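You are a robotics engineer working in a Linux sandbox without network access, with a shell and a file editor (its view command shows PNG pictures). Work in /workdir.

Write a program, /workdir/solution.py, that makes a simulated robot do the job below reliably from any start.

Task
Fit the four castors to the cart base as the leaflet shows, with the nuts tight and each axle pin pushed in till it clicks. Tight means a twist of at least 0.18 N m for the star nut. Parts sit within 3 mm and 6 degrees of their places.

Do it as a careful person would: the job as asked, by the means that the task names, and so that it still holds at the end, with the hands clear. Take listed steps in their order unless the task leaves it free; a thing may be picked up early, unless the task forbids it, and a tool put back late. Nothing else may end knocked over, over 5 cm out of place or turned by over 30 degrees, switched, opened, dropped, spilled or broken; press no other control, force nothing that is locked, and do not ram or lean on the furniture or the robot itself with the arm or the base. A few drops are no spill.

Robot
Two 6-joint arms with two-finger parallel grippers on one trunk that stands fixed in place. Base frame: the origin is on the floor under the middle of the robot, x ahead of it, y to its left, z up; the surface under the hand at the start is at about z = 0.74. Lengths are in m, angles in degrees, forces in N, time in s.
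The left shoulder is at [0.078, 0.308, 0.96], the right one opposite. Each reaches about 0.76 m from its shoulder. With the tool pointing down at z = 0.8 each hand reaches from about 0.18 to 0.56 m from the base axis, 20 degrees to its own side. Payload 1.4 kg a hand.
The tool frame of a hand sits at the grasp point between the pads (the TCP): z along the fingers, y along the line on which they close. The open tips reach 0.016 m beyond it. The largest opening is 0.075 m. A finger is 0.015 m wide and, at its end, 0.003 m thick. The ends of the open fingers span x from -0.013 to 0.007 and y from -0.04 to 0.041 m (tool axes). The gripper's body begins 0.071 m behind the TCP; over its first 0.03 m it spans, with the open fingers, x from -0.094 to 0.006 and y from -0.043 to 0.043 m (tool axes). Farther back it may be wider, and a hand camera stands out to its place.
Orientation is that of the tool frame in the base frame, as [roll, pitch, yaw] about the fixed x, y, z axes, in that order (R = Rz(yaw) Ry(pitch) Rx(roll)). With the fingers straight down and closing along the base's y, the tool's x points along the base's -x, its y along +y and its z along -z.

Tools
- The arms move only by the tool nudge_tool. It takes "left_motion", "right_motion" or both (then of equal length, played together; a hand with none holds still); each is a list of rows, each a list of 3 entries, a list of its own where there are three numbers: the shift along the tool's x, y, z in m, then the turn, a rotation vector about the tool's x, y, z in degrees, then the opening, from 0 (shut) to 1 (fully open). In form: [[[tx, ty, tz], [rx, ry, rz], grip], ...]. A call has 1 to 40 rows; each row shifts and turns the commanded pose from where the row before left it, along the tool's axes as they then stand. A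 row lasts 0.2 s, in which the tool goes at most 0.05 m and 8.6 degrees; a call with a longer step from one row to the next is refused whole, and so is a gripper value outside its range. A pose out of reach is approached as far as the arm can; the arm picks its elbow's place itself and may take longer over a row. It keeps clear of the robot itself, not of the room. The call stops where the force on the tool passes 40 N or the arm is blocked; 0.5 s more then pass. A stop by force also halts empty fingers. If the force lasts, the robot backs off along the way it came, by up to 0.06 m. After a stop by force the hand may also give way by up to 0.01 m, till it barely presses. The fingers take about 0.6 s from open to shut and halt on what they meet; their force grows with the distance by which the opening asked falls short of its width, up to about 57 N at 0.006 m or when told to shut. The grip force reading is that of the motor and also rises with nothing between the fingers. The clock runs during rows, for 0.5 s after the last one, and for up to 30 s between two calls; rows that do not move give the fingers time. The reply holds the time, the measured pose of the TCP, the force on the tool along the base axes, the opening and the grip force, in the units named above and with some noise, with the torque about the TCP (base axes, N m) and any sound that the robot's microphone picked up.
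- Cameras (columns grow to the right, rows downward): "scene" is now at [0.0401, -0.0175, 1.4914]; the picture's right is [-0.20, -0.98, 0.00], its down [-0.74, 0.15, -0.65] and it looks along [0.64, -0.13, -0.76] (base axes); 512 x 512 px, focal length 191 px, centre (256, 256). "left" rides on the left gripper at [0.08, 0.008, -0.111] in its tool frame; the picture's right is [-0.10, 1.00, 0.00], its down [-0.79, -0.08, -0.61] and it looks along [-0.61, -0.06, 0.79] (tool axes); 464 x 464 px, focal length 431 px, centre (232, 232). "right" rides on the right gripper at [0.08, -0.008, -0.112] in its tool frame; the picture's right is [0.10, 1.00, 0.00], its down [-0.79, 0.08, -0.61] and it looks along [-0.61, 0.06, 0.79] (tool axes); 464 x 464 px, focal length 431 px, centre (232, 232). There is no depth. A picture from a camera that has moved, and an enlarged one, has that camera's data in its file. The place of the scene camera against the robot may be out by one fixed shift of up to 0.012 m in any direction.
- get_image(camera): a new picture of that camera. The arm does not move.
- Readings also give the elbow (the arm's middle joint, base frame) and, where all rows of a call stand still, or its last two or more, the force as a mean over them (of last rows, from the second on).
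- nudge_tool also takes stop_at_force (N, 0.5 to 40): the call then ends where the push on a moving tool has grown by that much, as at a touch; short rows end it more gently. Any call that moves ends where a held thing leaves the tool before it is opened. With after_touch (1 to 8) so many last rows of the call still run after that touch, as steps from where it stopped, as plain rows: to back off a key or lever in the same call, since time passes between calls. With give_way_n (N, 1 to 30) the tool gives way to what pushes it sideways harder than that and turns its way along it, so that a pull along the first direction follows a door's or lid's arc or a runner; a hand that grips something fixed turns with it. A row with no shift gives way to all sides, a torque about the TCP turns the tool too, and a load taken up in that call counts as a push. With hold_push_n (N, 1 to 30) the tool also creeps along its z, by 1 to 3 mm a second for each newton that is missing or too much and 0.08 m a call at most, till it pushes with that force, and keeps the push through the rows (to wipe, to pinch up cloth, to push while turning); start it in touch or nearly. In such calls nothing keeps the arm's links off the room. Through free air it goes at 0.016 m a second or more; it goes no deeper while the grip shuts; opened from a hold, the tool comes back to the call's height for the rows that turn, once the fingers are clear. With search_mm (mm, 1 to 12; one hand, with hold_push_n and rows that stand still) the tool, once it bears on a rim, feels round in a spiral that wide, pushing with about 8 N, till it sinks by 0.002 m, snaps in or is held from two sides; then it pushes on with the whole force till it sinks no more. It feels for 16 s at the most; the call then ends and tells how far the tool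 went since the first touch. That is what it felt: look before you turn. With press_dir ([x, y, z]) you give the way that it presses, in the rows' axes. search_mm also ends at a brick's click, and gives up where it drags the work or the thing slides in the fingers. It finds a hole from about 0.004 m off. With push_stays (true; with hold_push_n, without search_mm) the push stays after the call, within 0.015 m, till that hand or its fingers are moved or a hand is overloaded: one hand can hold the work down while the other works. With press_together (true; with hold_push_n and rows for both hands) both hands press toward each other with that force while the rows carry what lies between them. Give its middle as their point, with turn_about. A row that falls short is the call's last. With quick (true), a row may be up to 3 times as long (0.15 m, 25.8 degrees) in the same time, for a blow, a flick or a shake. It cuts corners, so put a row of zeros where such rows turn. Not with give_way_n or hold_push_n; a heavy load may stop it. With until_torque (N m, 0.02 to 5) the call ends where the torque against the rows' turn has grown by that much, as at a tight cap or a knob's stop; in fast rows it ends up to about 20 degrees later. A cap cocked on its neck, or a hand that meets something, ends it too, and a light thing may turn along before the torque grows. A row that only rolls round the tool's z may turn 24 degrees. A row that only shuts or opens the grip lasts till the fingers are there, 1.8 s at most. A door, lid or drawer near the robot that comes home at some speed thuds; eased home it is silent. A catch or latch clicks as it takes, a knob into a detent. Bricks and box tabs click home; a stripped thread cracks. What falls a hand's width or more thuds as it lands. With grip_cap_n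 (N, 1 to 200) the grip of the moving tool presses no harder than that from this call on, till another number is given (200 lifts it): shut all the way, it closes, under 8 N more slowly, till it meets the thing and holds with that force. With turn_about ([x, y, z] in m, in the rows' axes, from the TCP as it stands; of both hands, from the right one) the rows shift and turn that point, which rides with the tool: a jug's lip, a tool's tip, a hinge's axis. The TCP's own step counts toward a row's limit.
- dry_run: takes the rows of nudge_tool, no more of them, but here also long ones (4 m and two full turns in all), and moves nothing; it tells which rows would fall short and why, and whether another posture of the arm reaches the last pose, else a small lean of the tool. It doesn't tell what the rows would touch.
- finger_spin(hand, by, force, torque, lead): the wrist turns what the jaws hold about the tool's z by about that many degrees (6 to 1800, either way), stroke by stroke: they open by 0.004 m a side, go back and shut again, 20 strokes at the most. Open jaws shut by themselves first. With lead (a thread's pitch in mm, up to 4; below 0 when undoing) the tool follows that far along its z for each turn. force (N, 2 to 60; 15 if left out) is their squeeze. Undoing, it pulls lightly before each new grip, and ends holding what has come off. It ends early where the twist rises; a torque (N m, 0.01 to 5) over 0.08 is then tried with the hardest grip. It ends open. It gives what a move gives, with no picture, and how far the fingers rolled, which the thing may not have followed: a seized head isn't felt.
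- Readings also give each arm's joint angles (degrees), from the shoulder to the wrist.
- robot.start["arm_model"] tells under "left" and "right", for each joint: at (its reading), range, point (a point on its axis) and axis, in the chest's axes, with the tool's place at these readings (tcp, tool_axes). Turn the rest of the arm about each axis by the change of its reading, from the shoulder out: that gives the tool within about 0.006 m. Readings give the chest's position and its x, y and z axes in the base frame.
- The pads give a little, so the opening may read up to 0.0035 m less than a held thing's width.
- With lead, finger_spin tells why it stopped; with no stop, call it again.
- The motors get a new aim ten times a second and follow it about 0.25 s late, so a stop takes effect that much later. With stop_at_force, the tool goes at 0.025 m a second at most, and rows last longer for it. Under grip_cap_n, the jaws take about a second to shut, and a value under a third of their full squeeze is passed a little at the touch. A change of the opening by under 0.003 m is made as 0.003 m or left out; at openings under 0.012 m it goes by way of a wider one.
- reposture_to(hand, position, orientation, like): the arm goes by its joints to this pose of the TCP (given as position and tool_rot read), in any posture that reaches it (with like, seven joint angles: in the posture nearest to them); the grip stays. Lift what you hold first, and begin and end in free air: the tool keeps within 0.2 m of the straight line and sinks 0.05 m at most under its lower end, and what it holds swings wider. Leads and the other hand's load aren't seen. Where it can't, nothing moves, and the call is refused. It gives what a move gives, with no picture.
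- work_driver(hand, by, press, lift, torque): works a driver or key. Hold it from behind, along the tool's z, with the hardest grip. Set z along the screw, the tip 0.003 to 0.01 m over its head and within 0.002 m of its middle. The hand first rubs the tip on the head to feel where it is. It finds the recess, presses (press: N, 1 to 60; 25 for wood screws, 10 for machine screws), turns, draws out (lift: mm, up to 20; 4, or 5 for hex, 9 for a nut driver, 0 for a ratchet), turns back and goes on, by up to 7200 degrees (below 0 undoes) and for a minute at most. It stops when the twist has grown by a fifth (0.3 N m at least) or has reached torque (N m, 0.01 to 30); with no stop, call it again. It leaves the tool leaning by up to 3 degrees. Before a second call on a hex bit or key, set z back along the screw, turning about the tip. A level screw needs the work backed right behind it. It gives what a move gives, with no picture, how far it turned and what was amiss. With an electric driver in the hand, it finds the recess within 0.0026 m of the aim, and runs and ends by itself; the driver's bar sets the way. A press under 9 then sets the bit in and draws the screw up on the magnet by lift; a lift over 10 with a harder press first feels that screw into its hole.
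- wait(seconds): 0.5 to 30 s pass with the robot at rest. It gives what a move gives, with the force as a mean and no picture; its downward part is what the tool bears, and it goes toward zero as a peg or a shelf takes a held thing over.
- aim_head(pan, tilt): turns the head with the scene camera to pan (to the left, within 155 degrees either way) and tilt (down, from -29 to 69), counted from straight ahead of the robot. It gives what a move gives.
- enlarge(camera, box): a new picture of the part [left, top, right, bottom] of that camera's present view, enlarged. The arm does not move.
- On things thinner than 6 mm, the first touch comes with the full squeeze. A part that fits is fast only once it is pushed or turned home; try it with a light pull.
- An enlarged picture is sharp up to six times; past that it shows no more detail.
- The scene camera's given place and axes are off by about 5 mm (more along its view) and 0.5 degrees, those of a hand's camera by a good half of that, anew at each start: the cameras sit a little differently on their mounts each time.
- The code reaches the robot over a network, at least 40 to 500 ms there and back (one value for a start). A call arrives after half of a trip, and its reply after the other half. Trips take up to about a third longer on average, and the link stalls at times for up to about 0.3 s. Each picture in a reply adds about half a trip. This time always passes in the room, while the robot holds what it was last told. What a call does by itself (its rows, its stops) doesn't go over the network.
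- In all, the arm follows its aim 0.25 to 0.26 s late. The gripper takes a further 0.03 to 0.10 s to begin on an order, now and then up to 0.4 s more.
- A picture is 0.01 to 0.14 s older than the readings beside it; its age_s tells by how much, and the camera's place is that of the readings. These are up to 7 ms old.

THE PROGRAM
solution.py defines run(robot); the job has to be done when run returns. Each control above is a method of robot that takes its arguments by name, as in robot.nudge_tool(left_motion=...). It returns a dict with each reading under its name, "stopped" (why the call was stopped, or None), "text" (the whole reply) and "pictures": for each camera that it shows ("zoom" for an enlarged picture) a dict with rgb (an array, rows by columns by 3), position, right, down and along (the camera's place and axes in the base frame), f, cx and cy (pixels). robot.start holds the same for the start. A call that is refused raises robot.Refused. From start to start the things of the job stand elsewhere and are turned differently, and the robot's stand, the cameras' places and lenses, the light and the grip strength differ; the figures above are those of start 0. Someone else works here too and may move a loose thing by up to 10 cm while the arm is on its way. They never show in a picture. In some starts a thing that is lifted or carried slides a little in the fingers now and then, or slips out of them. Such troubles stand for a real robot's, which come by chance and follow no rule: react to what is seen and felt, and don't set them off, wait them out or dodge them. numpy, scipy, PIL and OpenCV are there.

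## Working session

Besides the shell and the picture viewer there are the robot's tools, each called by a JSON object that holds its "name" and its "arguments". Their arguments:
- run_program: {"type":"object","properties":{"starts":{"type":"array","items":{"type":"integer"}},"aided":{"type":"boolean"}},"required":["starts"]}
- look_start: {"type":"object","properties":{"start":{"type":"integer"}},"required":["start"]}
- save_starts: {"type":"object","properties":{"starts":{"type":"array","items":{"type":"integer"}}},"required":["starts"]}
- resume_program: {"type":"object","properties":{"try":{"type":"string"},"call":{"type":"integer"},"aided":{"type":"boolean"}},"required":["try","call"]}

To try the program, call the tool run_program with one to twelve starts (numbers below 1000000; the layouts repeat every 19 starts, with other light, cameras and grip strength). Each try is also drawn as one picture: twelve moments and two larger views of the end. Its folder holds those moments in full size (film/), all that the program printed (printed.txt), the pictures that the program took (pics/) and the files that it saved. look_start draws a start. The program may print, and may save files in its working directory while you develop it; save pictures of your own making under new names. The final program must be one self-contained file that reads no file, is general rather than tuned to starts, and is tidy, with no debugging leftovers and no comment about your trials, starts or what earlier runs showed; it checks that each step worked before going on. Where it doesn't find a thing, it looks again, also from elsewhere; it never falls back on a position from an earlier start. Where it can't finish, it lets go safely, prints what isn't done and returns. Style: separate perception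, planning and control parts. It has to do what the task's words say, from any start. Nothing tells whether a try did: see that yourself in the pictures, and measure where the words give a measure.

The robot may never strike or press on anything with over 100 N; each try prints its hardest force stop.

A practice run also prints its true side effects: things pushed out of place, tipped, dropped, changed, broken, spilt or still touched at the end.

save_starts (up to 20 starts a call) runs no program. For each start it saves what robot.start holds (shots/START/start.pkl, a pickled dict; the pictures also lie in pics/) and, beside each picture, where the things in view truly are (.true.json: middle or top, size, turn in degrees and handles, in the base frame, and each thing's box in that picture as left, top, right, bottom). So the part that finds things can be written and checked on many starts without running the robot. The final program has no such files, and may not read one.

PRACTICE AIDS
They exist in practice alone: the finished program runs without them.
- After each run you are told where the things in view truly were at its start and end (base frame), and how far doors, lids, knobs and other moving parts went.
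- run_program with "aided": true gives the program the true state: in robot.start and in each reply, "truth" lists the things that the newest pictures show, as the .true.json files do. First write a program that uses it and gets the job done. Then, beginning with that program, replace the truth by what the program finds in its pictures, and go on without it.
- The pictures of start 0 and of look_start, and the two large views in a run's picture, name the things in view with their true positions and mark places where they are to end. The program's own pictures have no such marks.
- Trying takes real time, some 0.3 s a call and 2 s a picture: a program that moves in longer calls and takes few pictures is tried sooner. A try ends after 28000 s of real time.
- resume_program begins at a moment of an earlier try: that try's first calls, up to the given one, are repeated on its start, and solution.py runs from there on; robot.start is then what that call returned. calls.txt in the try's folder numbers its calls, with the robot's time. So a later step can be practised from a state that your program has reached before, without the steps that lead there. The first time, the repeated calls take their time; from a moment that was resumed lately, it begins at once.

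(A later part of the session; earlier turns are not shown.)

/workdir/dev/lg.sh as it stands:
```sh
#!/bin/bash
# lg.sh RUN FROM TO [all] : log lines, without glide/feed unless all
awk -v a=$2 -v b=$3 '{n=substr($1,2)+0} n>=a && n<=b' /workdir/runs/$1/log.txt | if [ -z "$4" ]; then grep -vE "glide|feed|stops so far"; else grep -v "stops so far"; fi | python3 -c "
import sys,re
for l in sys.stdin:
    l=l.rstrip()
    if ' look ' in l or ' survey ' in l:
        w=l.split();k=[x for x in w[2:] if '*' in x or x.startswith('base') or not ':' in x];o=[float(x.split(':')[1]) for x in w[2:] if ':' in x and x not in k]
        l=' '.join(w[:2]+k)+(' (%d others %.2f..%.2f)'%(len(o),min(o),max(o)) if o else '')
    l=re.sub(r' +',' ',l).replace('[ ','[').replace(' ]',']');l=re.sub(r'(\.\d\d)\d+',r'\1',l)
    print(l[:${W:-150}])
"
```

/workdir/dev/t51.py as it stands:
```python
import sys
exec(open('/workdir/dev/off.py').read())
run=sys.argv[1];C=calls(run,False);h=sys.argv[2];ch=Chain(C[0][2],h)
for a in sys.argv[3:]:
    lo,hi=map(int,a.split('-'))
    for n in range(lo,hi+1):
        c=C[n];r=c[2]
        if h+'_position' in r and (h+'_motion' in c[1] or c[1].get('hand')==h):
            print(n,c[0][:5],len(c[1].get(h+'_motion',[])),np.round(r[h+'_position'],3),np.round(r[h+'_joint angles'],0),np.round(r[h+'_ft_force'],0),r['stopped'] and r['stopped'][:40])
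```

```bash
cd /workdir && ls && W=170 dev/lg.sh 034_start150 225 262 a
```

```text
__pycache__
build.sh
dev
final.sh
first
mont.py
pics
runs
shots
solution.py
src
src018
src019
src021
src023
src024
src025
src026
src027
src028
src034
src_c3
start0
surv
[225] settle 0.04
[225] feed 4.7 left 9.3 [0. 0.] [-23.16 -25.77 0. 0.78 -1.05 0.72]
[227] settle 0.19
[227] feed 4.3 left 8.8 [0. 0.] [-24.52 -24.22 0. -0.2 -1.39 0.25]
[229] settle 0.47
[230] settle 1.96
[231] settle 0.13
[231] feed 3.4 left 7.4 [0. 0.] [-26.43 -23.7 0. -0.08 -1.94 -0.42]
[233] settle 0.37
[234] settle 0.84
[235] settle 0.58
[236] settle 0.24
[236] feed 1.6 left 7.3 [0. 0.] [-27.41 -23.69 0. -0.5 -1.59 -0.37]
[238] settle 0.44
[239] settle 0.24
[239] feed 1.5 left 5.2 [0. 0.] [-28.78 -23.67 0. -0.71 -1.23 -0.23]
[241] settle 0.26
[241] feed -1.0 left 4.0 [0. 0.] [-29.26 -23.96 0. -0.82 -1.05 -0.2]
[243] settle 0.21
[243] feed -2.2 left 3.2 [0. 0.] [-29.84 -23.85 0. -1.04 -0.7 -0.06]
[245] settle 0.09
[245] feed -3.0 left 3.0 [0. 0.] [-30.34 -23.77 0. -1.07 -0.25 0.65]
[247] settle 0.08
[247] feed -3.6 left 2.4 [0. 0.] [-31.14 -23.17 0. -0.96 -0.33 0.68]
[249] settle 0.13
[249] feed -4.6 left 2.2 [0. 0.] [-31.55 -22.78 0. -0.85 -0.51 0.66]
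[251] settle 0.07
[251] feed -4.8 left 2.2 [0. 0.] [-31.93 -22.27 0. -0.97 -0.15 0.71]
[252] HEARD stopped in row 1 (right hand): the force on the tool passed its limit at 86 N (the readings are from after the stop); the commanded pose is now the measured o
[253] look pad*:0.57 base:0.78
[253] entered pad left 3.1 [-24.57 34.18 3.25] 2.3
[256] resumed [0.01 0.25 -0.61 0.42 0.08 0.02]
[257] settle 0.04
[258] look base*:0.63 (1 others 0.70..0.70)
[258] drop pad 6.9 20 [0.39 0.]
[261] settle 0.08
[262] look pad*:0.81 base:0.80
```

```bash
cd /workdir && python3 dev/t51.py 034_start150 right 235-256; sed -n 222,240p runs/034_start150/log.txt | cut -c1-400
```

```text
237 nudge 1 [ 0.48 -0.11  0.79] [ 35.  78.   0.  29.  87. 109. -56.] [ 4. -6. 29.] None
240 nudge 1 [ 0.48 -0.11  0.79] [ 35.  78.   0.  29.  87. 109. -56.] [ 4. -5. 30.] None
242 nudge 1 [ 0.48 -0.11  0.79] [ 35.  79.   0.  28.  87. 109. -56.] [ 4. -5. 30.] None
244 nudge 1 [ 0.48 -0.11  0.79] [ 35.  78.   0.  29.  87. 109. -56.] [ 4. -6. 31.] None
246 nudge 1 [ 0.48 -0.11  0.79] [ 35.  78.   0.  31.  86. 109. -56.] [ 2. -6. 32.] None
248 nudge 1 [ 0.48 -0.11  0.79] [ 35.  77.   0.  32.  86. 109. -56.] [ 4. -4. 32.] None
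250 nudge 1 [ 0.48 -0.11  0.79] [ 35.  78.   0.  30.  87. 109. -56.] [ 2. -5. 31.] None
252 nudge 1 [ 0.48 -0.12  0.8 ] [ 35.  77.   0.  30.  88. 109. -55.] [ 2. -0.  5.] stopped in row 1 (right hand): the force
254 nudge 4 [ 0.48 -0.1   0.81] [ 35.  74.   0.  31.  86. 106. -56.] [ 2.  2. -0.] None
255 nudge 3 [ 0.49 -0.1   0.82] [ 35.  71.   0.  33.  84. 105. -56.] [ 3.  2. -2.] None
256 repos 0 [ 0.49 -0.1   0.82] [ 35.  71.   0.  34.  83. 105. -56.] [-2. -2.  1.] None
[245]   settle 0.09
[245]   feed -3.0 left 3.0 [0. 0.] [-30.34 -23.77   0.    -1.07  -0.25   0.65]
[247]   settle 0.08
[247]   feed -3.6 left 2.4 [0. 0.] [-31.14 -23.17   0.    -0.96  -0.33   0.68]
[249]   settle 0.13
[249]   feed -4.6 left 2.2 [0. 0.] [-31.55 -22.78   0.    -0.85  -0.51   0.66]
[251]   settle 0.07
[251]   feed -4.8 left 2.2 [0. 0.] [-31.93 -22.27   0.    -0.97  -0.15   0.71]
[252] HEARD stopped in row 1 (right hand): the force on the tool passed its limit at 86 N (the readings are from after the stop); the commanded pose is now the measured one ['stopped in row 1 (right hand): the force on the tool passed its limit at 86 N (the readings are from after the stop); the commanded pose is now the measured one']
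[253] look pad*:0.57 base:0.78
[253] entered pad left 3.1 [-24.57  34.18   3.25] 2.3 
[256] resumed [ 0.01  0.25 -0.61  0.42  0.08  0.02]
[257]   settle 0.04
[258] look pad:0.70 base*:0.63
[258] drop pad 6.9 20 [0.39 0.  ]
[261]   settle 0.08
[262] look pad*:0.81 base:0.80
[263]   glide 22.0 left 22.7 [-0.07 -0.42  0.   -0.32  0.01 -0.3 ]
[264]   glide 18.0 left 17.9 [ 0.2  -0.28  0.   -0.35  0.09 -0.27]
```

```bash
cd /workdir && sed -n 150,222p runs/034_start150/log.txt | cut -c1-220; sed -n 240,290p runs/034_start150/log.txt | cut -c1-200
```

```text
[174]   settle 0.23
[174]   feed 17.0 left 27.8 [-1.5 -2.6] [-11.5   -9.71   0.    -0.7   -0.04   0.02]
[176]   settle 0.06
[176]   feed 16.4 left 27.8 [ 1.5 -2.6] [-11.58  -9.67   0.    -0.72   0.35  -0.05]
[178]   settle 0.18
[178]   feed 16.0 left 27.6 [0. 0.] [-11.46  -9.67   0.    -0.63   0.36  -0.04]
[180]   settle 0.13
[180]   feed 15.4 left 27.4 [0. 0.] [-11.42  -9.44   0.    -0.51   0.27  -0.11]
[182]   settle 0.31
[183]   settle 0.08
[183]   feed 14.8 left 27.3 [0. 0.] [-11.4   -9.12   0.    -0.37   0.11  -0.47]
[185]   settle 0.59
[186]   settle 0.00
[186]   feed 14.3 left 27.2 [1.5 0. ] [-11.45  -8.83   0.    -0.48   0.2   -0.49]
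[188]   settle 0.15
[188]   feed 14.2 left 27.1 [0.75 1.3 ] [-11.41  -8.55   0.    -0.58   0.29  -0.52]
[190]   settle 0.02
[190]   feed 14.1 left 27.0 [-0.75  1.3 ] [-11.37  -8.53   0.    -0.5    0.28  -0.21]
[192]   settle 0.27
[192]   feed 14.0 left 26.8 [-1.5  0. ] [-11.36  -8.48   0.    -0.3    0.09  -0.06]
[194]   settle 0.00
[194]   feed 13.8 left 26.6 [-0.75 -1.3 ] [-11.34  -8.42   0.    -0.51   0.27  -0.01]
[196]   settle 0.08
[196]   feed 13.6 left 26.5 [ 0.75 -1.3 ] [-11.07  -8.49   0.    -0.32   0.18   0.12]
[198]   settle 0.05
[198]   feed 13.5 left 26.3 [3. 0.] [-11.    -8.08   0.    -0.39   0.09  -0.17]
[200]   settle 0.16
[200]   feed 13.3 left 26.1 [1.5 2.6] [-11.02  -7.21   0.    -0.47   0.21  -0.49]
[202]   settle 0.12
[202]   feed 13.1 left 25.7 [-1.5  2.6] [-11.04  -7.2    0.    -0.34  -0.28  -0.3 ]
[204]   settle 0.20
[204]   feed 12.7 left 25.8 [-3.  0.] [-10.69  -7.14   0.    -0.38  -0.1   -0.03]
[206]   settle 0.39
[207]   settle 0.41
[208]   settle 0.15
[208]   feed 12.7 left 25.6 [-1.5 -2.6] [-9.75 -7.39  0.   -0.49 -0.02  0.04]
[210]   settle 0.29
[210]   feed 12.6 left 25.6 [ 1.5 -2.6] [-9.4  -7.37  0.   -0.4  -0.12  0.26]
[212]   settle 0.33
[213]   settle 0.38
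[214]   settle 0.34
[215]   settle 0.02
[216] slid pad 0.20 -> 0.67 [ -0.78  -0.02  -0.46   0.13 -13.14   0.05]
[216] look pad*:0.67 base:0.73
[216] entered pad left 13.5 [-27.2   21.18  13.62] 10.5 
[218]   settle 0.15
[218]   feed 11.2 left 12.8 [0. 0.] [-20.3  -28.07   0.     6.69   1.98  -0.14]
[220]   settle 0.76
[221]   settle 0.09
[221]   feed 8.2 left 11.0 [0. 0.] [-21.71 -27.02   0.     2.98   0.5    0.57]
[223]   settle 0.09
[223]   feed 6.0 left 9.7 [0. 0.] [-23.17 -26.78   0.     1.42  -0.17   0.68]
[225]   settle 0.04
[225]   feed 4.7 left 9.3 [0. 0.] [-23.16 -25.77   0.     0.78  -1.05   0.72]
[227]   settle 0.19
[227]   feed 4.3 left 8.8 [0. 0.] [-24.52 -24.22   0.    -0.2   -1.39   0.25]
[229]   settle 0.47
[230]   settle 1.96
[231]   settle 0.13
[231]   feed 3.4 left 7.4 [0. 0.] [-26.43 -23.7    0.    -0.08  -1.94  -0.42]
[233]   settle 0.37
[234]   settle 0.84
[235]   settle 0.58
[236]   settle 0.24
[236]   feed 1.6 left 7.3 [0. 0.] [-27.41 -23.69   0.    -0.5   -1.59  -0.37]
[238]   settle 0.44
[239]   settle 0.24
[239]   feed 1.5 left 5.2 [0. 0.] [-28.78 -23.67   0.    -0.71  -1.23  -0.23]
[241]   settle 0.26
[241]   feed -1.0 left 4.0 [0. 0.] [-29.26 -23.96   0.    -0.82  -1.05  -0.2 ]
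[243]   settle 0.21
[243]   feed -2.2 left 3.2 [0. 0.] [-29.84 -23.85   0.    -1.04  -0.7   -0.06]
[245]   settle 0.09
[264]   glide 18.0 left 17.9 [ 0.2  -0.28  0.   -0.35  0.09 -0.27]
[265]   glide 14.0 left 13.7 [-0.05  0.46  0.    0.07  0.04  0.18]
[266]   glide 10.0 left 11.0 [-0.3  -0.22  0.    0.1  -0.05  0.14]
[267]   glide 6.0 left 6.0 [-0.13  0.22  0.    0.08  0.04  0.08]
[268]   glide 2.0 left 5.9 [ 0.07  0.21  0.    0.15  0.16 -0.09]
[269]   feed 2.9 left 5.8 [0. 0.] [ 0.08  0.42  0.    0.17  0.07 -0.02]
[270]   feed -0.1 left 5.6 [0. 0.] [ 0.08  0.52  0.    0.17  0.07 -0.02]
[271]   feed -2.4 left 5.5 [0. 0.] [ 0.18  0.62  0.    0.27  0.1  -0.02]
[272]   feed -2.5 left 5.5 [0. 0.] [ 0.08  0.82  0.    0.36  0.13 -0.02]
[273]   feed -2.9 left 5.5 [0. 0.] [ 0.28  0.62  0.    0.3   0.01 -0.05]
[274]   feed -3.3 left 5.5 [0. 0.] [0.28 0.82 0.   0.39 0.04 0.05]
[275]   feed -3.7 left 5.3 [0. 0.] [0.08 1.13 0.   0.3  0.01 0.05]
[276]   feed -4.3 left 5.3 [0. 0.] [ 0.58  0.62  0.    0.32 -0.08  0.11]
[277]   feed -4.7 left 5.3 [0. 0.] [ 0.18  1.34  0.    0.36 -0.17  0.07]
[281]   settle 0.02
[282] look base:0.77 pad*:0.82
[282] pick pad [0.39 0.   0.78] (1, -1) start 0.3 total 0.7 right grip 3 20 0
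[284]   settle 0.02
[285] adopt pad 1 0 [0.85 0.32 0.26 0.21 0.11 0.06 0.  ]
[285] look board:0.66 base:0.72 fork:0.79 fork:0.71 pad*:0.85
[285] hover change [-10.68  -2.55   0.04   0.03   0.08   0.27]
[285] pick pad [ 0.38 -0.    0.78] (1, -1) start 0.3 total 0.7 right grip 3 20 0
[287]   settle 0.03
[288] look board:0.70 base:0.73 fork:0.70 pad*:0.85
[288] hover change [ 0.31  0.11 -0.03 -0.03 -0.03  0.07]
[290]   glide 21.7 left 21.2 [ 0.47 -0.67 -0.    0.17  0.   -0.1 ]
[291]   glide 17.3 left 17.1 [ 0.19  0.73 -0.    0.05  0.06  0.04]
[292]   glide 13.0 left 12.0 [ 0.2   0.05 -0.   -0.17  0.08 -0.03]
[293]   settle 0.14
[294] look board:0.66 base:0.63 fork:0.69 pad*:0.83
[295]   glide 8.7 left 9.4 [ 0.58  0.47 -0.   -0.13  0.09  0.01]
[296]   glide 4.3 left 4.2 [ 0.5   0.59 -0.   -0.23  0.05  0.01]
[297]   glide 0.0 left 1.0 [ 1.11  0.1  -0.   -0.1  -0.   -0.03]
[298] gripped pad gap 49.0 short 1.0
[300]   settle 0.17
[301] look pad*:0.81 board:0.71 base:0.66 fork:0.48
[301] held pad 0.81 gap 49.0 vs grip [-0.53  0.09  0.81 -0.3  -0.07  0.12]
[301] drop pad 0.2 0 [ 0.51 -0.1 ]
[304]   settle 0.12
[305] look pad:0.78 board:0.62 pad:0.75 pad:0.79 fork:0.71 fork:0.72 base*:0.68
[307]   glide 47.2 left 45.1 [-1.52  0.72  0.   -0.02  0.21  0.23]
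[308]   glide 42.8 left 43.2 [ 0.79  0.35  0.    0.21 -0.25 -0.14]
[309]   glide 38.5 left 39.9 [ 0.2   0.05  0.    0.1  -0.07 -0.07]
[310]   settle 0.21
[311] look pad*:0.80 base:0.69 pad:0.72 pad:0.75 fork:0.72 fork:0.74
[312]   glide 34.2 left 34.8 [ 0.81  0.45  0.    0.06 -0.22 -0.08]
[313]   glide 29.8 left 26.7 [-1.26  0.24  0.   -0.29  0.71 -0.04]
[314]   glide 25.5 left 24.5 [ 1.35 -0.43  0.   -0.06  0.06 -0.08]
[315] look pad*:0.79 base:0.70 pad:0.78 fork:0.74 fork:0.78
[315] gate pad [-0.  0.  0.] [-1.15 -0.81 24.2 ] 0.1 
[316]   feed 21.2 left 22.8 [0. 0.] [ 0.86 -0.2   0.   -0.04  0.07 -0.06]
```

```bash
cd /workdir && wc -l src/*.py && cat src/p6_arm.py
```

```text
   149 src/p1_geom.py
   266 src/p2_shapes.py
   388 src/p3_vision.py
   450 src/p4_world.py
   464 src/p5_plan.py
   203 src/p6_arm.py
   571 src/p7_job.py
  2491 total


# ---------------------------------------------------------------- control: one arm

def drive(motions, **options):
    """Plays the rows of one arm, or of both together; tells whether all of them ran."""
    robot, count = next((arm.robot, len(rows)) for arm, rows in motions.items())
    for first in range(0, count, 40):
        reply = robot.nudge_tool(**{arm.hand + "_motion": rows[first:first + 40] for arm, rows in motions.items()}, **options)
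        stopped = reply["stopped"] or "now the measured" in reply["text"] or "out of reach" in reply["text"]
        for arm in motions:
            arm.note(reply)
            if stopped:
                arm.aim, arm.astray = arm.read, arm.astray or "until_torque" not in options
        HEARD(reply)
        if stopped:
            return False
    return True


class Arm:
    """Moves a tool to true poses, making up for the joints' offsets and friction."""
    FULL_GAP = .075
    STRIDE, TWIST = .035, 7.5 * DEG                    # the most that one row moves
    BEND = 2 * DEG                                     # the same for a joint of an arm that is stretched out
    CROOK = 16 * DEG                                   # with a straighter elbow the arm is unsteady
    STIFFNESS = np.array([80, 80, 80, 14, 10, 10])     # of the joints, in N m a radian

    def __init__(self, robot, hand, tool):
        self.robot, self.hand, self.tool, self.chain = robot, hand, tool, tool.chain
        self.note(robot.start)
        self.aim, self.opening = self.read, min(self.gap, self.FULL_GAP)
        self.grip, self.parked, self.astray, self.shaken = None, False, False, False

    def note(self, reply):
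        self.read, self.gap = read_pose(reply, self.hand), reply[self.hand + "_finger_gap"]
        self.twist, self.text = reply[self.hand + "_wrist_torque"][2], reply["text"]
        self.tool.q, self.posture = self.chain.inverse(self.read), list(reply[self.hand + "_joint angles"])

    def resume(self):
        """After a stop it is not known what the joints are told; in free air, this tells them anew."""
        aim = self.chain.forward(self.joints(self.tool.T))
        angles = Rotation.from_matrix(aim[:3, :3]).as_euler("xyz", degrees=True)
        with suppress(self.robot.Refused):
            self.note(self.robot.reposture_to(hand=self.hand, position=aim[:3, 3].tolist(), orientation=angles.tolist(), like=self.posture))
            self.aim, self.astray = aim, False
            DEBUG("resumed", (self.chain.inverse(aim) - self.tool.q) / DEG)

    def settle(self):
        """Lets the hand come to rest; while it sways it is not where the readings put it."""
        for _ in range(4):
            before = self.tool.q
            self.note(self.robot.wait(seconds=.5))
            DEBUG("  settle %.2f" % (np.abs(self.tool.q - before).max() / DEG))
            if np.abs(self.tool.q - before).max() < .3 * DEG:
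                break
        self.shaken = False

    def joints(self, T):
        """The readings at which the tool is truly at T, or as near as the joints allow."""
        offset = self.tool.offset
        return np.clip(self.chain.inverse(T, self.CROOK + offset[2]) - offset, self.chain.LOW + DEG, self.chain.HIGH - DEG)

    def rows(self, poses, openings=None):
        self.parked, rows = False, []
        for T, opening in zip(poses, [self.opening] * len(poses) if openings is None else openings):
            step = inv(self.aim) @ T
            rows.append([step[:3, 3].tolist(), (log_rot(step[:3, :3]) / DEG).tolist(), float(opening / self.FULL_GAP)])
            self.aim, self.opening = T, opening
        return rows

    def play(self, poses, openings=None, **options):
        """Commands a pose for each row; tells whether all rows ran."""
        return drive({self: self.rows(poses, openings)}, **options)

    def paced(self, start, joints, stride):
        """Evenly timed poses along a path of joint angles."""
        joints = np.r_[start[None], np.reshape(joints, (-1, 6))]
        poses = self.chain.forward(joints)
        steps = np.array([difference(a, b) for a, b in zip(poses[1:], poses)])
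        bending = np.abs(np.diff(joints[:, 1:4], axis=0)).max(1) * self.chain.stretch(joints[1:])
        time = np.r_[0, np.cumsum(np.max([np.linalg.norm(steps[:, :3], axis=1) / stride,
                                          np.linalg.norm(steps[:, 3:], axis=1) / self.TWIST, bending / self.BEND], 0) + 1e-9)]
        ticks = np.linspace(0, time[-1], int(time[-1]) + 2)[1:]
        return list(self.chain.forward(np.array([np.interp(ticks, time, column) for column in joints.T]).T))

    def follow(self, *stretches, stride=STRIDE, **options):
        """Goes along each run of true poses in turn, pausing for a row between them."""
        rows, at, self.shaken = [], self.chain.inverse(self.aim), True
        for poses in stretches:
            joints = self.joints(poses)
            rows += rows[-1:] + self.paced(at, joints, stride)
            at = joints[-1]
        return self.play(rows, **options)

    def slide(self, T, stride=STRIDE):
        """Goes straight to a pose near by."""
        return self.follow(line(self.tool.T, T), stride=stride)

    def set_gap(self, gap, rows=4):
        return self.play([self.aim] * rows, [min(gap, self.FULL_GAP)] * rows)

    def nudge(self, change):
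        """Changes the commanded joint angles by a little."""
        aim = self.chain.inverse(self.aim)
        goal = self.chain.inverse(self.chain.forward(aim + change), self.CROOK - 2 * DEG)
        ran = self.play(self.paced(aim, goal, .008))
        if ran and self.chain.stretch(goal) > .9:
            self.settle()
        return ran

    def short_of(self, goal, direction):
        return (self.tool.T[:3, 3] - goal[:3, 3]) @ direction

    def home_in(self, goal):
        for _ in range(4):
            if np.linalg.norm(difference(self.tool.T, goal) / spread(2, 3)) > 1:
                self.nudge(.8 * (self.joints(goal) - self.tool.q))

    def swing(self, poses, pause=0, stride=STRIDE, **options):
        """Goes along true poses, the first of which is where the tool is meant to be now, keeping the command's lead."""
        joints, aim = self.joints(poses), self.chain.inverse(self.aim)
        rows = self.paced(aim, joints[1:] + aim - joints[0], stride)
        return self.play(rows + rows[-1:] * pause, **options)

    def glide(self, goal, direction, start, end, step=4 * MM, lag=5 * MM):
        """Closes in on a goal along a line, from one distance to another, in short steps that each correct the last.

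        Every joint keeps moving one way, so its friction stays the same. It ends early where the tool is
        held back by the lag. Gives the distance that is left."""
        distances = np.linspace(start, end, max(1, round(abs(start - end) / step)) + 1)
        wanted = self.joints(backed(goal, distances[:, None], direction))
        stuck, held_back = np.zeros(6), max(0, self.short_of(goal, direction) - start)
        for k in range(1, len(distances)):
            before = self.tool.q
            error, ahead = wanted[k - 1] - before, wanted[k] - wanted[k - 1]
            still = np.abs(ahead) < .08 * DEG
            ran = self.nudge(ahead + np.where(still, .7, max(.35, .8 / k)) * error + stuck * still * np.sign(error) * .08 * DEG)
            error = wanted[k] - self.tool.q
            stuck = (np.abs(self.tool.q - before) < .07 * DEG) & (np.abs(error) > .08 * DEG)
            left = self.short_of(goal, direction)
            DEBUG("  glide %.1f left %.1f" % (distances[k] / MM, left / MM), difference(self.tool.T, backed(goal, left, direction)) / spread(1, 1))
            if not ran or left - distances[k] > lag + held_back:
                break
        return self.short_of(goal, direction)

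    def feed(self, goal, direction, enough, feel, lag):
        """Feeds a held part on to a goal, with the command about the lag ahead of it at the most.

        Where the part is held back it is steered to each of the sideways offsets in turn. Ends with the push taken off."""
        across = np.linalg.svd(direction[None])[2][1:]
        asked, mark, aside, most = self.short_of(goal, direction), np.inf, np.zeros(2), lag + 8 * MM
        for _ in range(len(feel) + 40):
            left = self.short_of(goal, direction)
            if left < mark - 3 * MM:
                mark, offsets = left, iter(feel)
            step = np.clip(min(asked, left + 2 * MM) - (left - lag), 0, 3 * MM)
            if left < enough and (left - asked > 2.5 * MM or left < -2 * MM):
                break
            held_back = step < MM
            aside, lag = (next(offsets, None), min(lag + .4 * MM, most)) if held_back else (.7 * aside, lag)
            if aside is None:
                break
            level = backed(shift(*aside @ across) @ goal, left, direction)
            here, ahead = self.joints(np.array([level, backed(level, -step, direction)]))
            asked = min(asked, left + 2 * MM) - step
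            if not self.nudge((.9 if held_back else .4) * (here - self.tool.q) + ahead - here):
                return
            DEBUG("  feed %.1f left %.1f" % (asked / MM, self.short_of(goal, direction) / MM), aside / MM, difference(self.tool.T, backed(goal, self.short_of(goal, direction), direction)) / spread(1, 1))
        here, back = self.joints(np.array([self.tool.T, backed(self.tool.T, .8 * (self.short_of(goal, direction) - asked), direction)]))
        self.nudge(back - here)

    def push(self, goal, direction, enough, lag, step, sways=np.eye(4)[None]):
        """Pushes a held part straight on to a goal, with the command the lag ahead of it at the most.

        Where the part is held back, the command leads in each joint by as much as that joint gives, so that the
        push stays straight. With each step the tool goes through the sways. Ends with the push taken off."""
        def level(ahead=0.):
            return backed(goal, self.short_of(goal, direction) - ahead, direction)

        left = asked = self.short_of(goal, direction)
        lead = self.chain.inverse(self.aim) - .7 * self.tool.q - .3 * self.joints(level())
        while left > enough and left - asked < lag - MM and asked > -lag:
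            asked = max(min(asked, left) - step, left - lag)
            torques = direction @ self.chain.jacobian(self.tool.q)[:3]
            give = torques / self.STIFFNESS / (torques ** 2 / self.STIFFNESS).sum()
            straight = min(left - asked, 4 * MM)
            joints = lead + self.joints(sways @ level(straight)) - (left - asked - straight) * give
            if not self.play(self.paced(self.chain.inverse(self.aim), joints[0], .008) + list(self.chain.forward(joints[1:]))):
                break
            left = self.short_of(goal, direction)
            lead += .5 * (len(sways) > 1) * (self.joints(level()) - self.tool.q)
            DEBUG("  push %.1f left %.1f" % (asked / MM, left / MM), difference(self.tool.T, level()) / spread(1, 1))
        else:
            self.nudge(lead + self.joints(level()) - self.chain.inverse(self.aim))
        return self.short_of(goal, direction)

    def seek(self, direction):
        """Has the robot feel for a hole with the tip of what is held, against the direction; tells whether it sank in."""
        if self.play([self.aim] * 5, hold_push_n=3, search_mm=4, press_dir=(-direction @ self.aim[:3, :3]).tolist()):
            self.play([backed(self.aim, creep, direction) for creep in (.015, .03)])
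        self.aim, self.astray = self.read, True
        return "it sank" in self.text
```

```bash
cd /workdir && sed -n 95,150p runs/034_start150/log.txt | cut -c1-200; python3 dev/t51.py 034_start150 right 130-236 | cut -c1-130 | awk 'NR%3==0'
```

```text
[121]   glide 47.2 left 52.0 [ 1.14 -0.47  0.    0.22 -0.45 -0.13]
[122]   glide 42.8 left 51.9 [ 1.75  0.15  0.    0.33 -0.65 -0.15]
[123]   glide 38.5 left 48.4 [ 1.77  0.37  0.    0.32 -0.75  0.03]
[124]   settle 0.02
[125] slid pad 0.46 -> 0.79 [-0.4  -0.02  0.26  0.55 -4.51  0.12]
[125] look pad*:0.79 base:0.02 fork:0.00
[126]   glide 34.2 left 40.3 [-0.57 -0.85  0.    1.43  0.58  0.1 ]
[127]   glide 29.8 left 38.0 [-0.95 -0.1   0.    0.68  0.37 -0.09]
[128]   glide 25.5 left 37.5 [-0.09 -0.34  0.   -0.54 -0.57 -0.08]
[129] slid pad 0.06 -> 0.68 [ -1.81  -0.06   0.97   0.54 -14.62   0.09]
[129] look pad*:0.68 base:0.20
[129] gate pad [0. 0. 0.] [-0.56  2.32 33.94] 13.8 
[130]   feed 30.9 left 33.7 [0. 0.] [-2.38 -4.24  0.    9.01 -0.79  0.04]
[132]   settle 0.07
[132]   feed 28.7 left 33.0 [0. 0.] [-2.98 -3.64  0.    5.51 -1.15  0.01]
[134]   settle 0.14
[134]   feed 28.0 left 33.7 [0. 0.] [-4.36 -4.06  0.    0.83 -1.79  0.05]
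[136]   settle 0.48
[137]   settle 0.10
[137]   feed 28.0 left 31.3 [0. 0.] [-5.32 -6.56  0.   -0.17 -1.55 -0.16]
[139]   settle 0.49
[140]   settle 0.08
[140]   feed 25.5 left 30.8 [0. 0.] [-5.67 -6.71  0.   -0.26 -1.66 -0.15]
[142]   settle 0.27
[142]   feed 25.0 left 30.7 [0. 0.] [-6.01 -7.15  0.   -0.39 -1.38 -0.11]
[144]   settle 0.47
[145]   settle 0.29
[145]   feed 24.5 left 30.4 [0. 0.] [-6.58 -7.44  0.   -0.5  -1.29  0.06]
[147]   settle 0.27
[147]   feed 23.8 left 30.2 [0. 0.] [-7.55 -6.97  0.   -0.52 -0.9  -0.01]
[149]   settle 0.05
[149]   feed 23.2 left 30.1 [1.5 0. ] [-8.69 -8.1   0.   -0.52 -1.    0.11]
[151]   settle 0.09
[151]   feed 22.7 left 29.9 [0.75 1.3 ] [-9.63 -7.66  0.   -0.74 -0.52 -0.09]
[153]   settle 0.25
[153]   feed 22.1 left 29.6 [-0.75  1.3 ] [-10.14  -8.45   0.    -0.69  -0.34   0.28]
[155]   settle 0.07
[155]   feed 21.4 left 29.5 [-1.5  0. ] [-10.33  -8.76   0.    -0.69  -0.24   0.26]
[157]   settle 0.42
[158]   settle 0.21
[158]   feed 20.9 left 29.5 [-0.75 -1.3 ] [-10.64  -9.65   0.    -1.03   0.22   0.24]
[160]   settle 0.07
[160]   feed 20.5 left 29.0 [ 0.75 -1.3 ] [-10.5  -10.23   0.    -0.68  -0.34   0.08]
[162]   settle 0.57
[163]   settle 0.27
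[163]   feed 19.6 left 28.5 [3. 0.] [-11.41  -9.52   0.    -1.02   0.34  -0.07]
[165]   settle 0.42
[166]   settle 0.37
[167]   settle 0.37
[168]   settle 0.08
[168]   feed 18.7 left 28.1 [1.5 2.6] [-11.74  -9.36   0.    -0.96   0.07  -0.52]
[170]   settle 0.28
[170]   feed 17.9 left 28.2 [-1.5  2.6] [-11.71  -9.14   0.    -0.85  -0.02  -0.49]
[172]   settle 0.09
[172]   feed 17.6 left 28.0 [-3.  0.] [-11.53  -9.69   0.    -0.93   0.33   0.13]
[174]   settle 0.23
133 nudge 4 [ 0.5  -0.12  0.81] [ 30.  74.   0.  30.  86.  98. -62.] [-3. -2. 11.] None
141 nudge 1 [ 0.49 -0.12  0.81] [ 31.  74.   0.  29.  86.  99. -62.] [ 4.  3. 13.] None
148 nudge 1 [ 0.49 -0.12  0.81] [ 30.  73.   0.  31.  86.  99. -62.] [ 2. -0. 14.] None
154 nudge 1 [ 0.49 -0.12  0.81] [ 30.  74.   0.  30.  87.  99. -62.] [ 3. -0. 15.] None
161 nudge 2 [ 0.49 -0.12  0.81] [ 30.  76.   0.  28.  88.  99. -62.] [ 1. -2. 16.] None
171 nudge 1 [ 0.49 -0.12  0.81] [ 30.  75.   0.  29.  88.  99. -62.] [ 1. -1. 18.] None
177 nudge 1 [ 0.49 -0.12  0.8 ] [ 30.  74.   0.  30.  87.  98. -62.] [ 0. -3. 20.] None
184 nudge 1 [ 0.49 -0.12  0.8 ] [ 30.  75.   0.  29.  87.  98. -61.] [ 1. -4. 22.] None
191 nudge 1 [ 0.49 -0.12  0.8 ] [ 30.  74.   0.  31.  86.  98. -62.] [-2. -4. 25.] None
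197 nudge 1 [ 0.49 -0.12  0.8 ] [ 30.  75.   0.  30.  87.  98. -62.] [-1. -6. 26.] None
203 nudge 1 [ 0.49 -0.12  0.8 ] [ 31.  74.   0.  30.  86.  99. -62.] [ 1. -4. 28.] None
211 nudge 2 [ 0.49 -0.12  0.8 ] [ 30.  74.   0.  31.  86.  99. -62.] [ 1. -3. 27.] None
222 nudge 1 [ 0.49 -0.12  0.8 ] [ 34.  77.   0.  30.  86. 107. -58.] [ 3. -4. 28.] None
228 nudge 2 [ 0.48 -0.11  0.8 ] [ 35.  78.   0.  29.  87. 109. -56.] [ 5. -4. 30.] None
```

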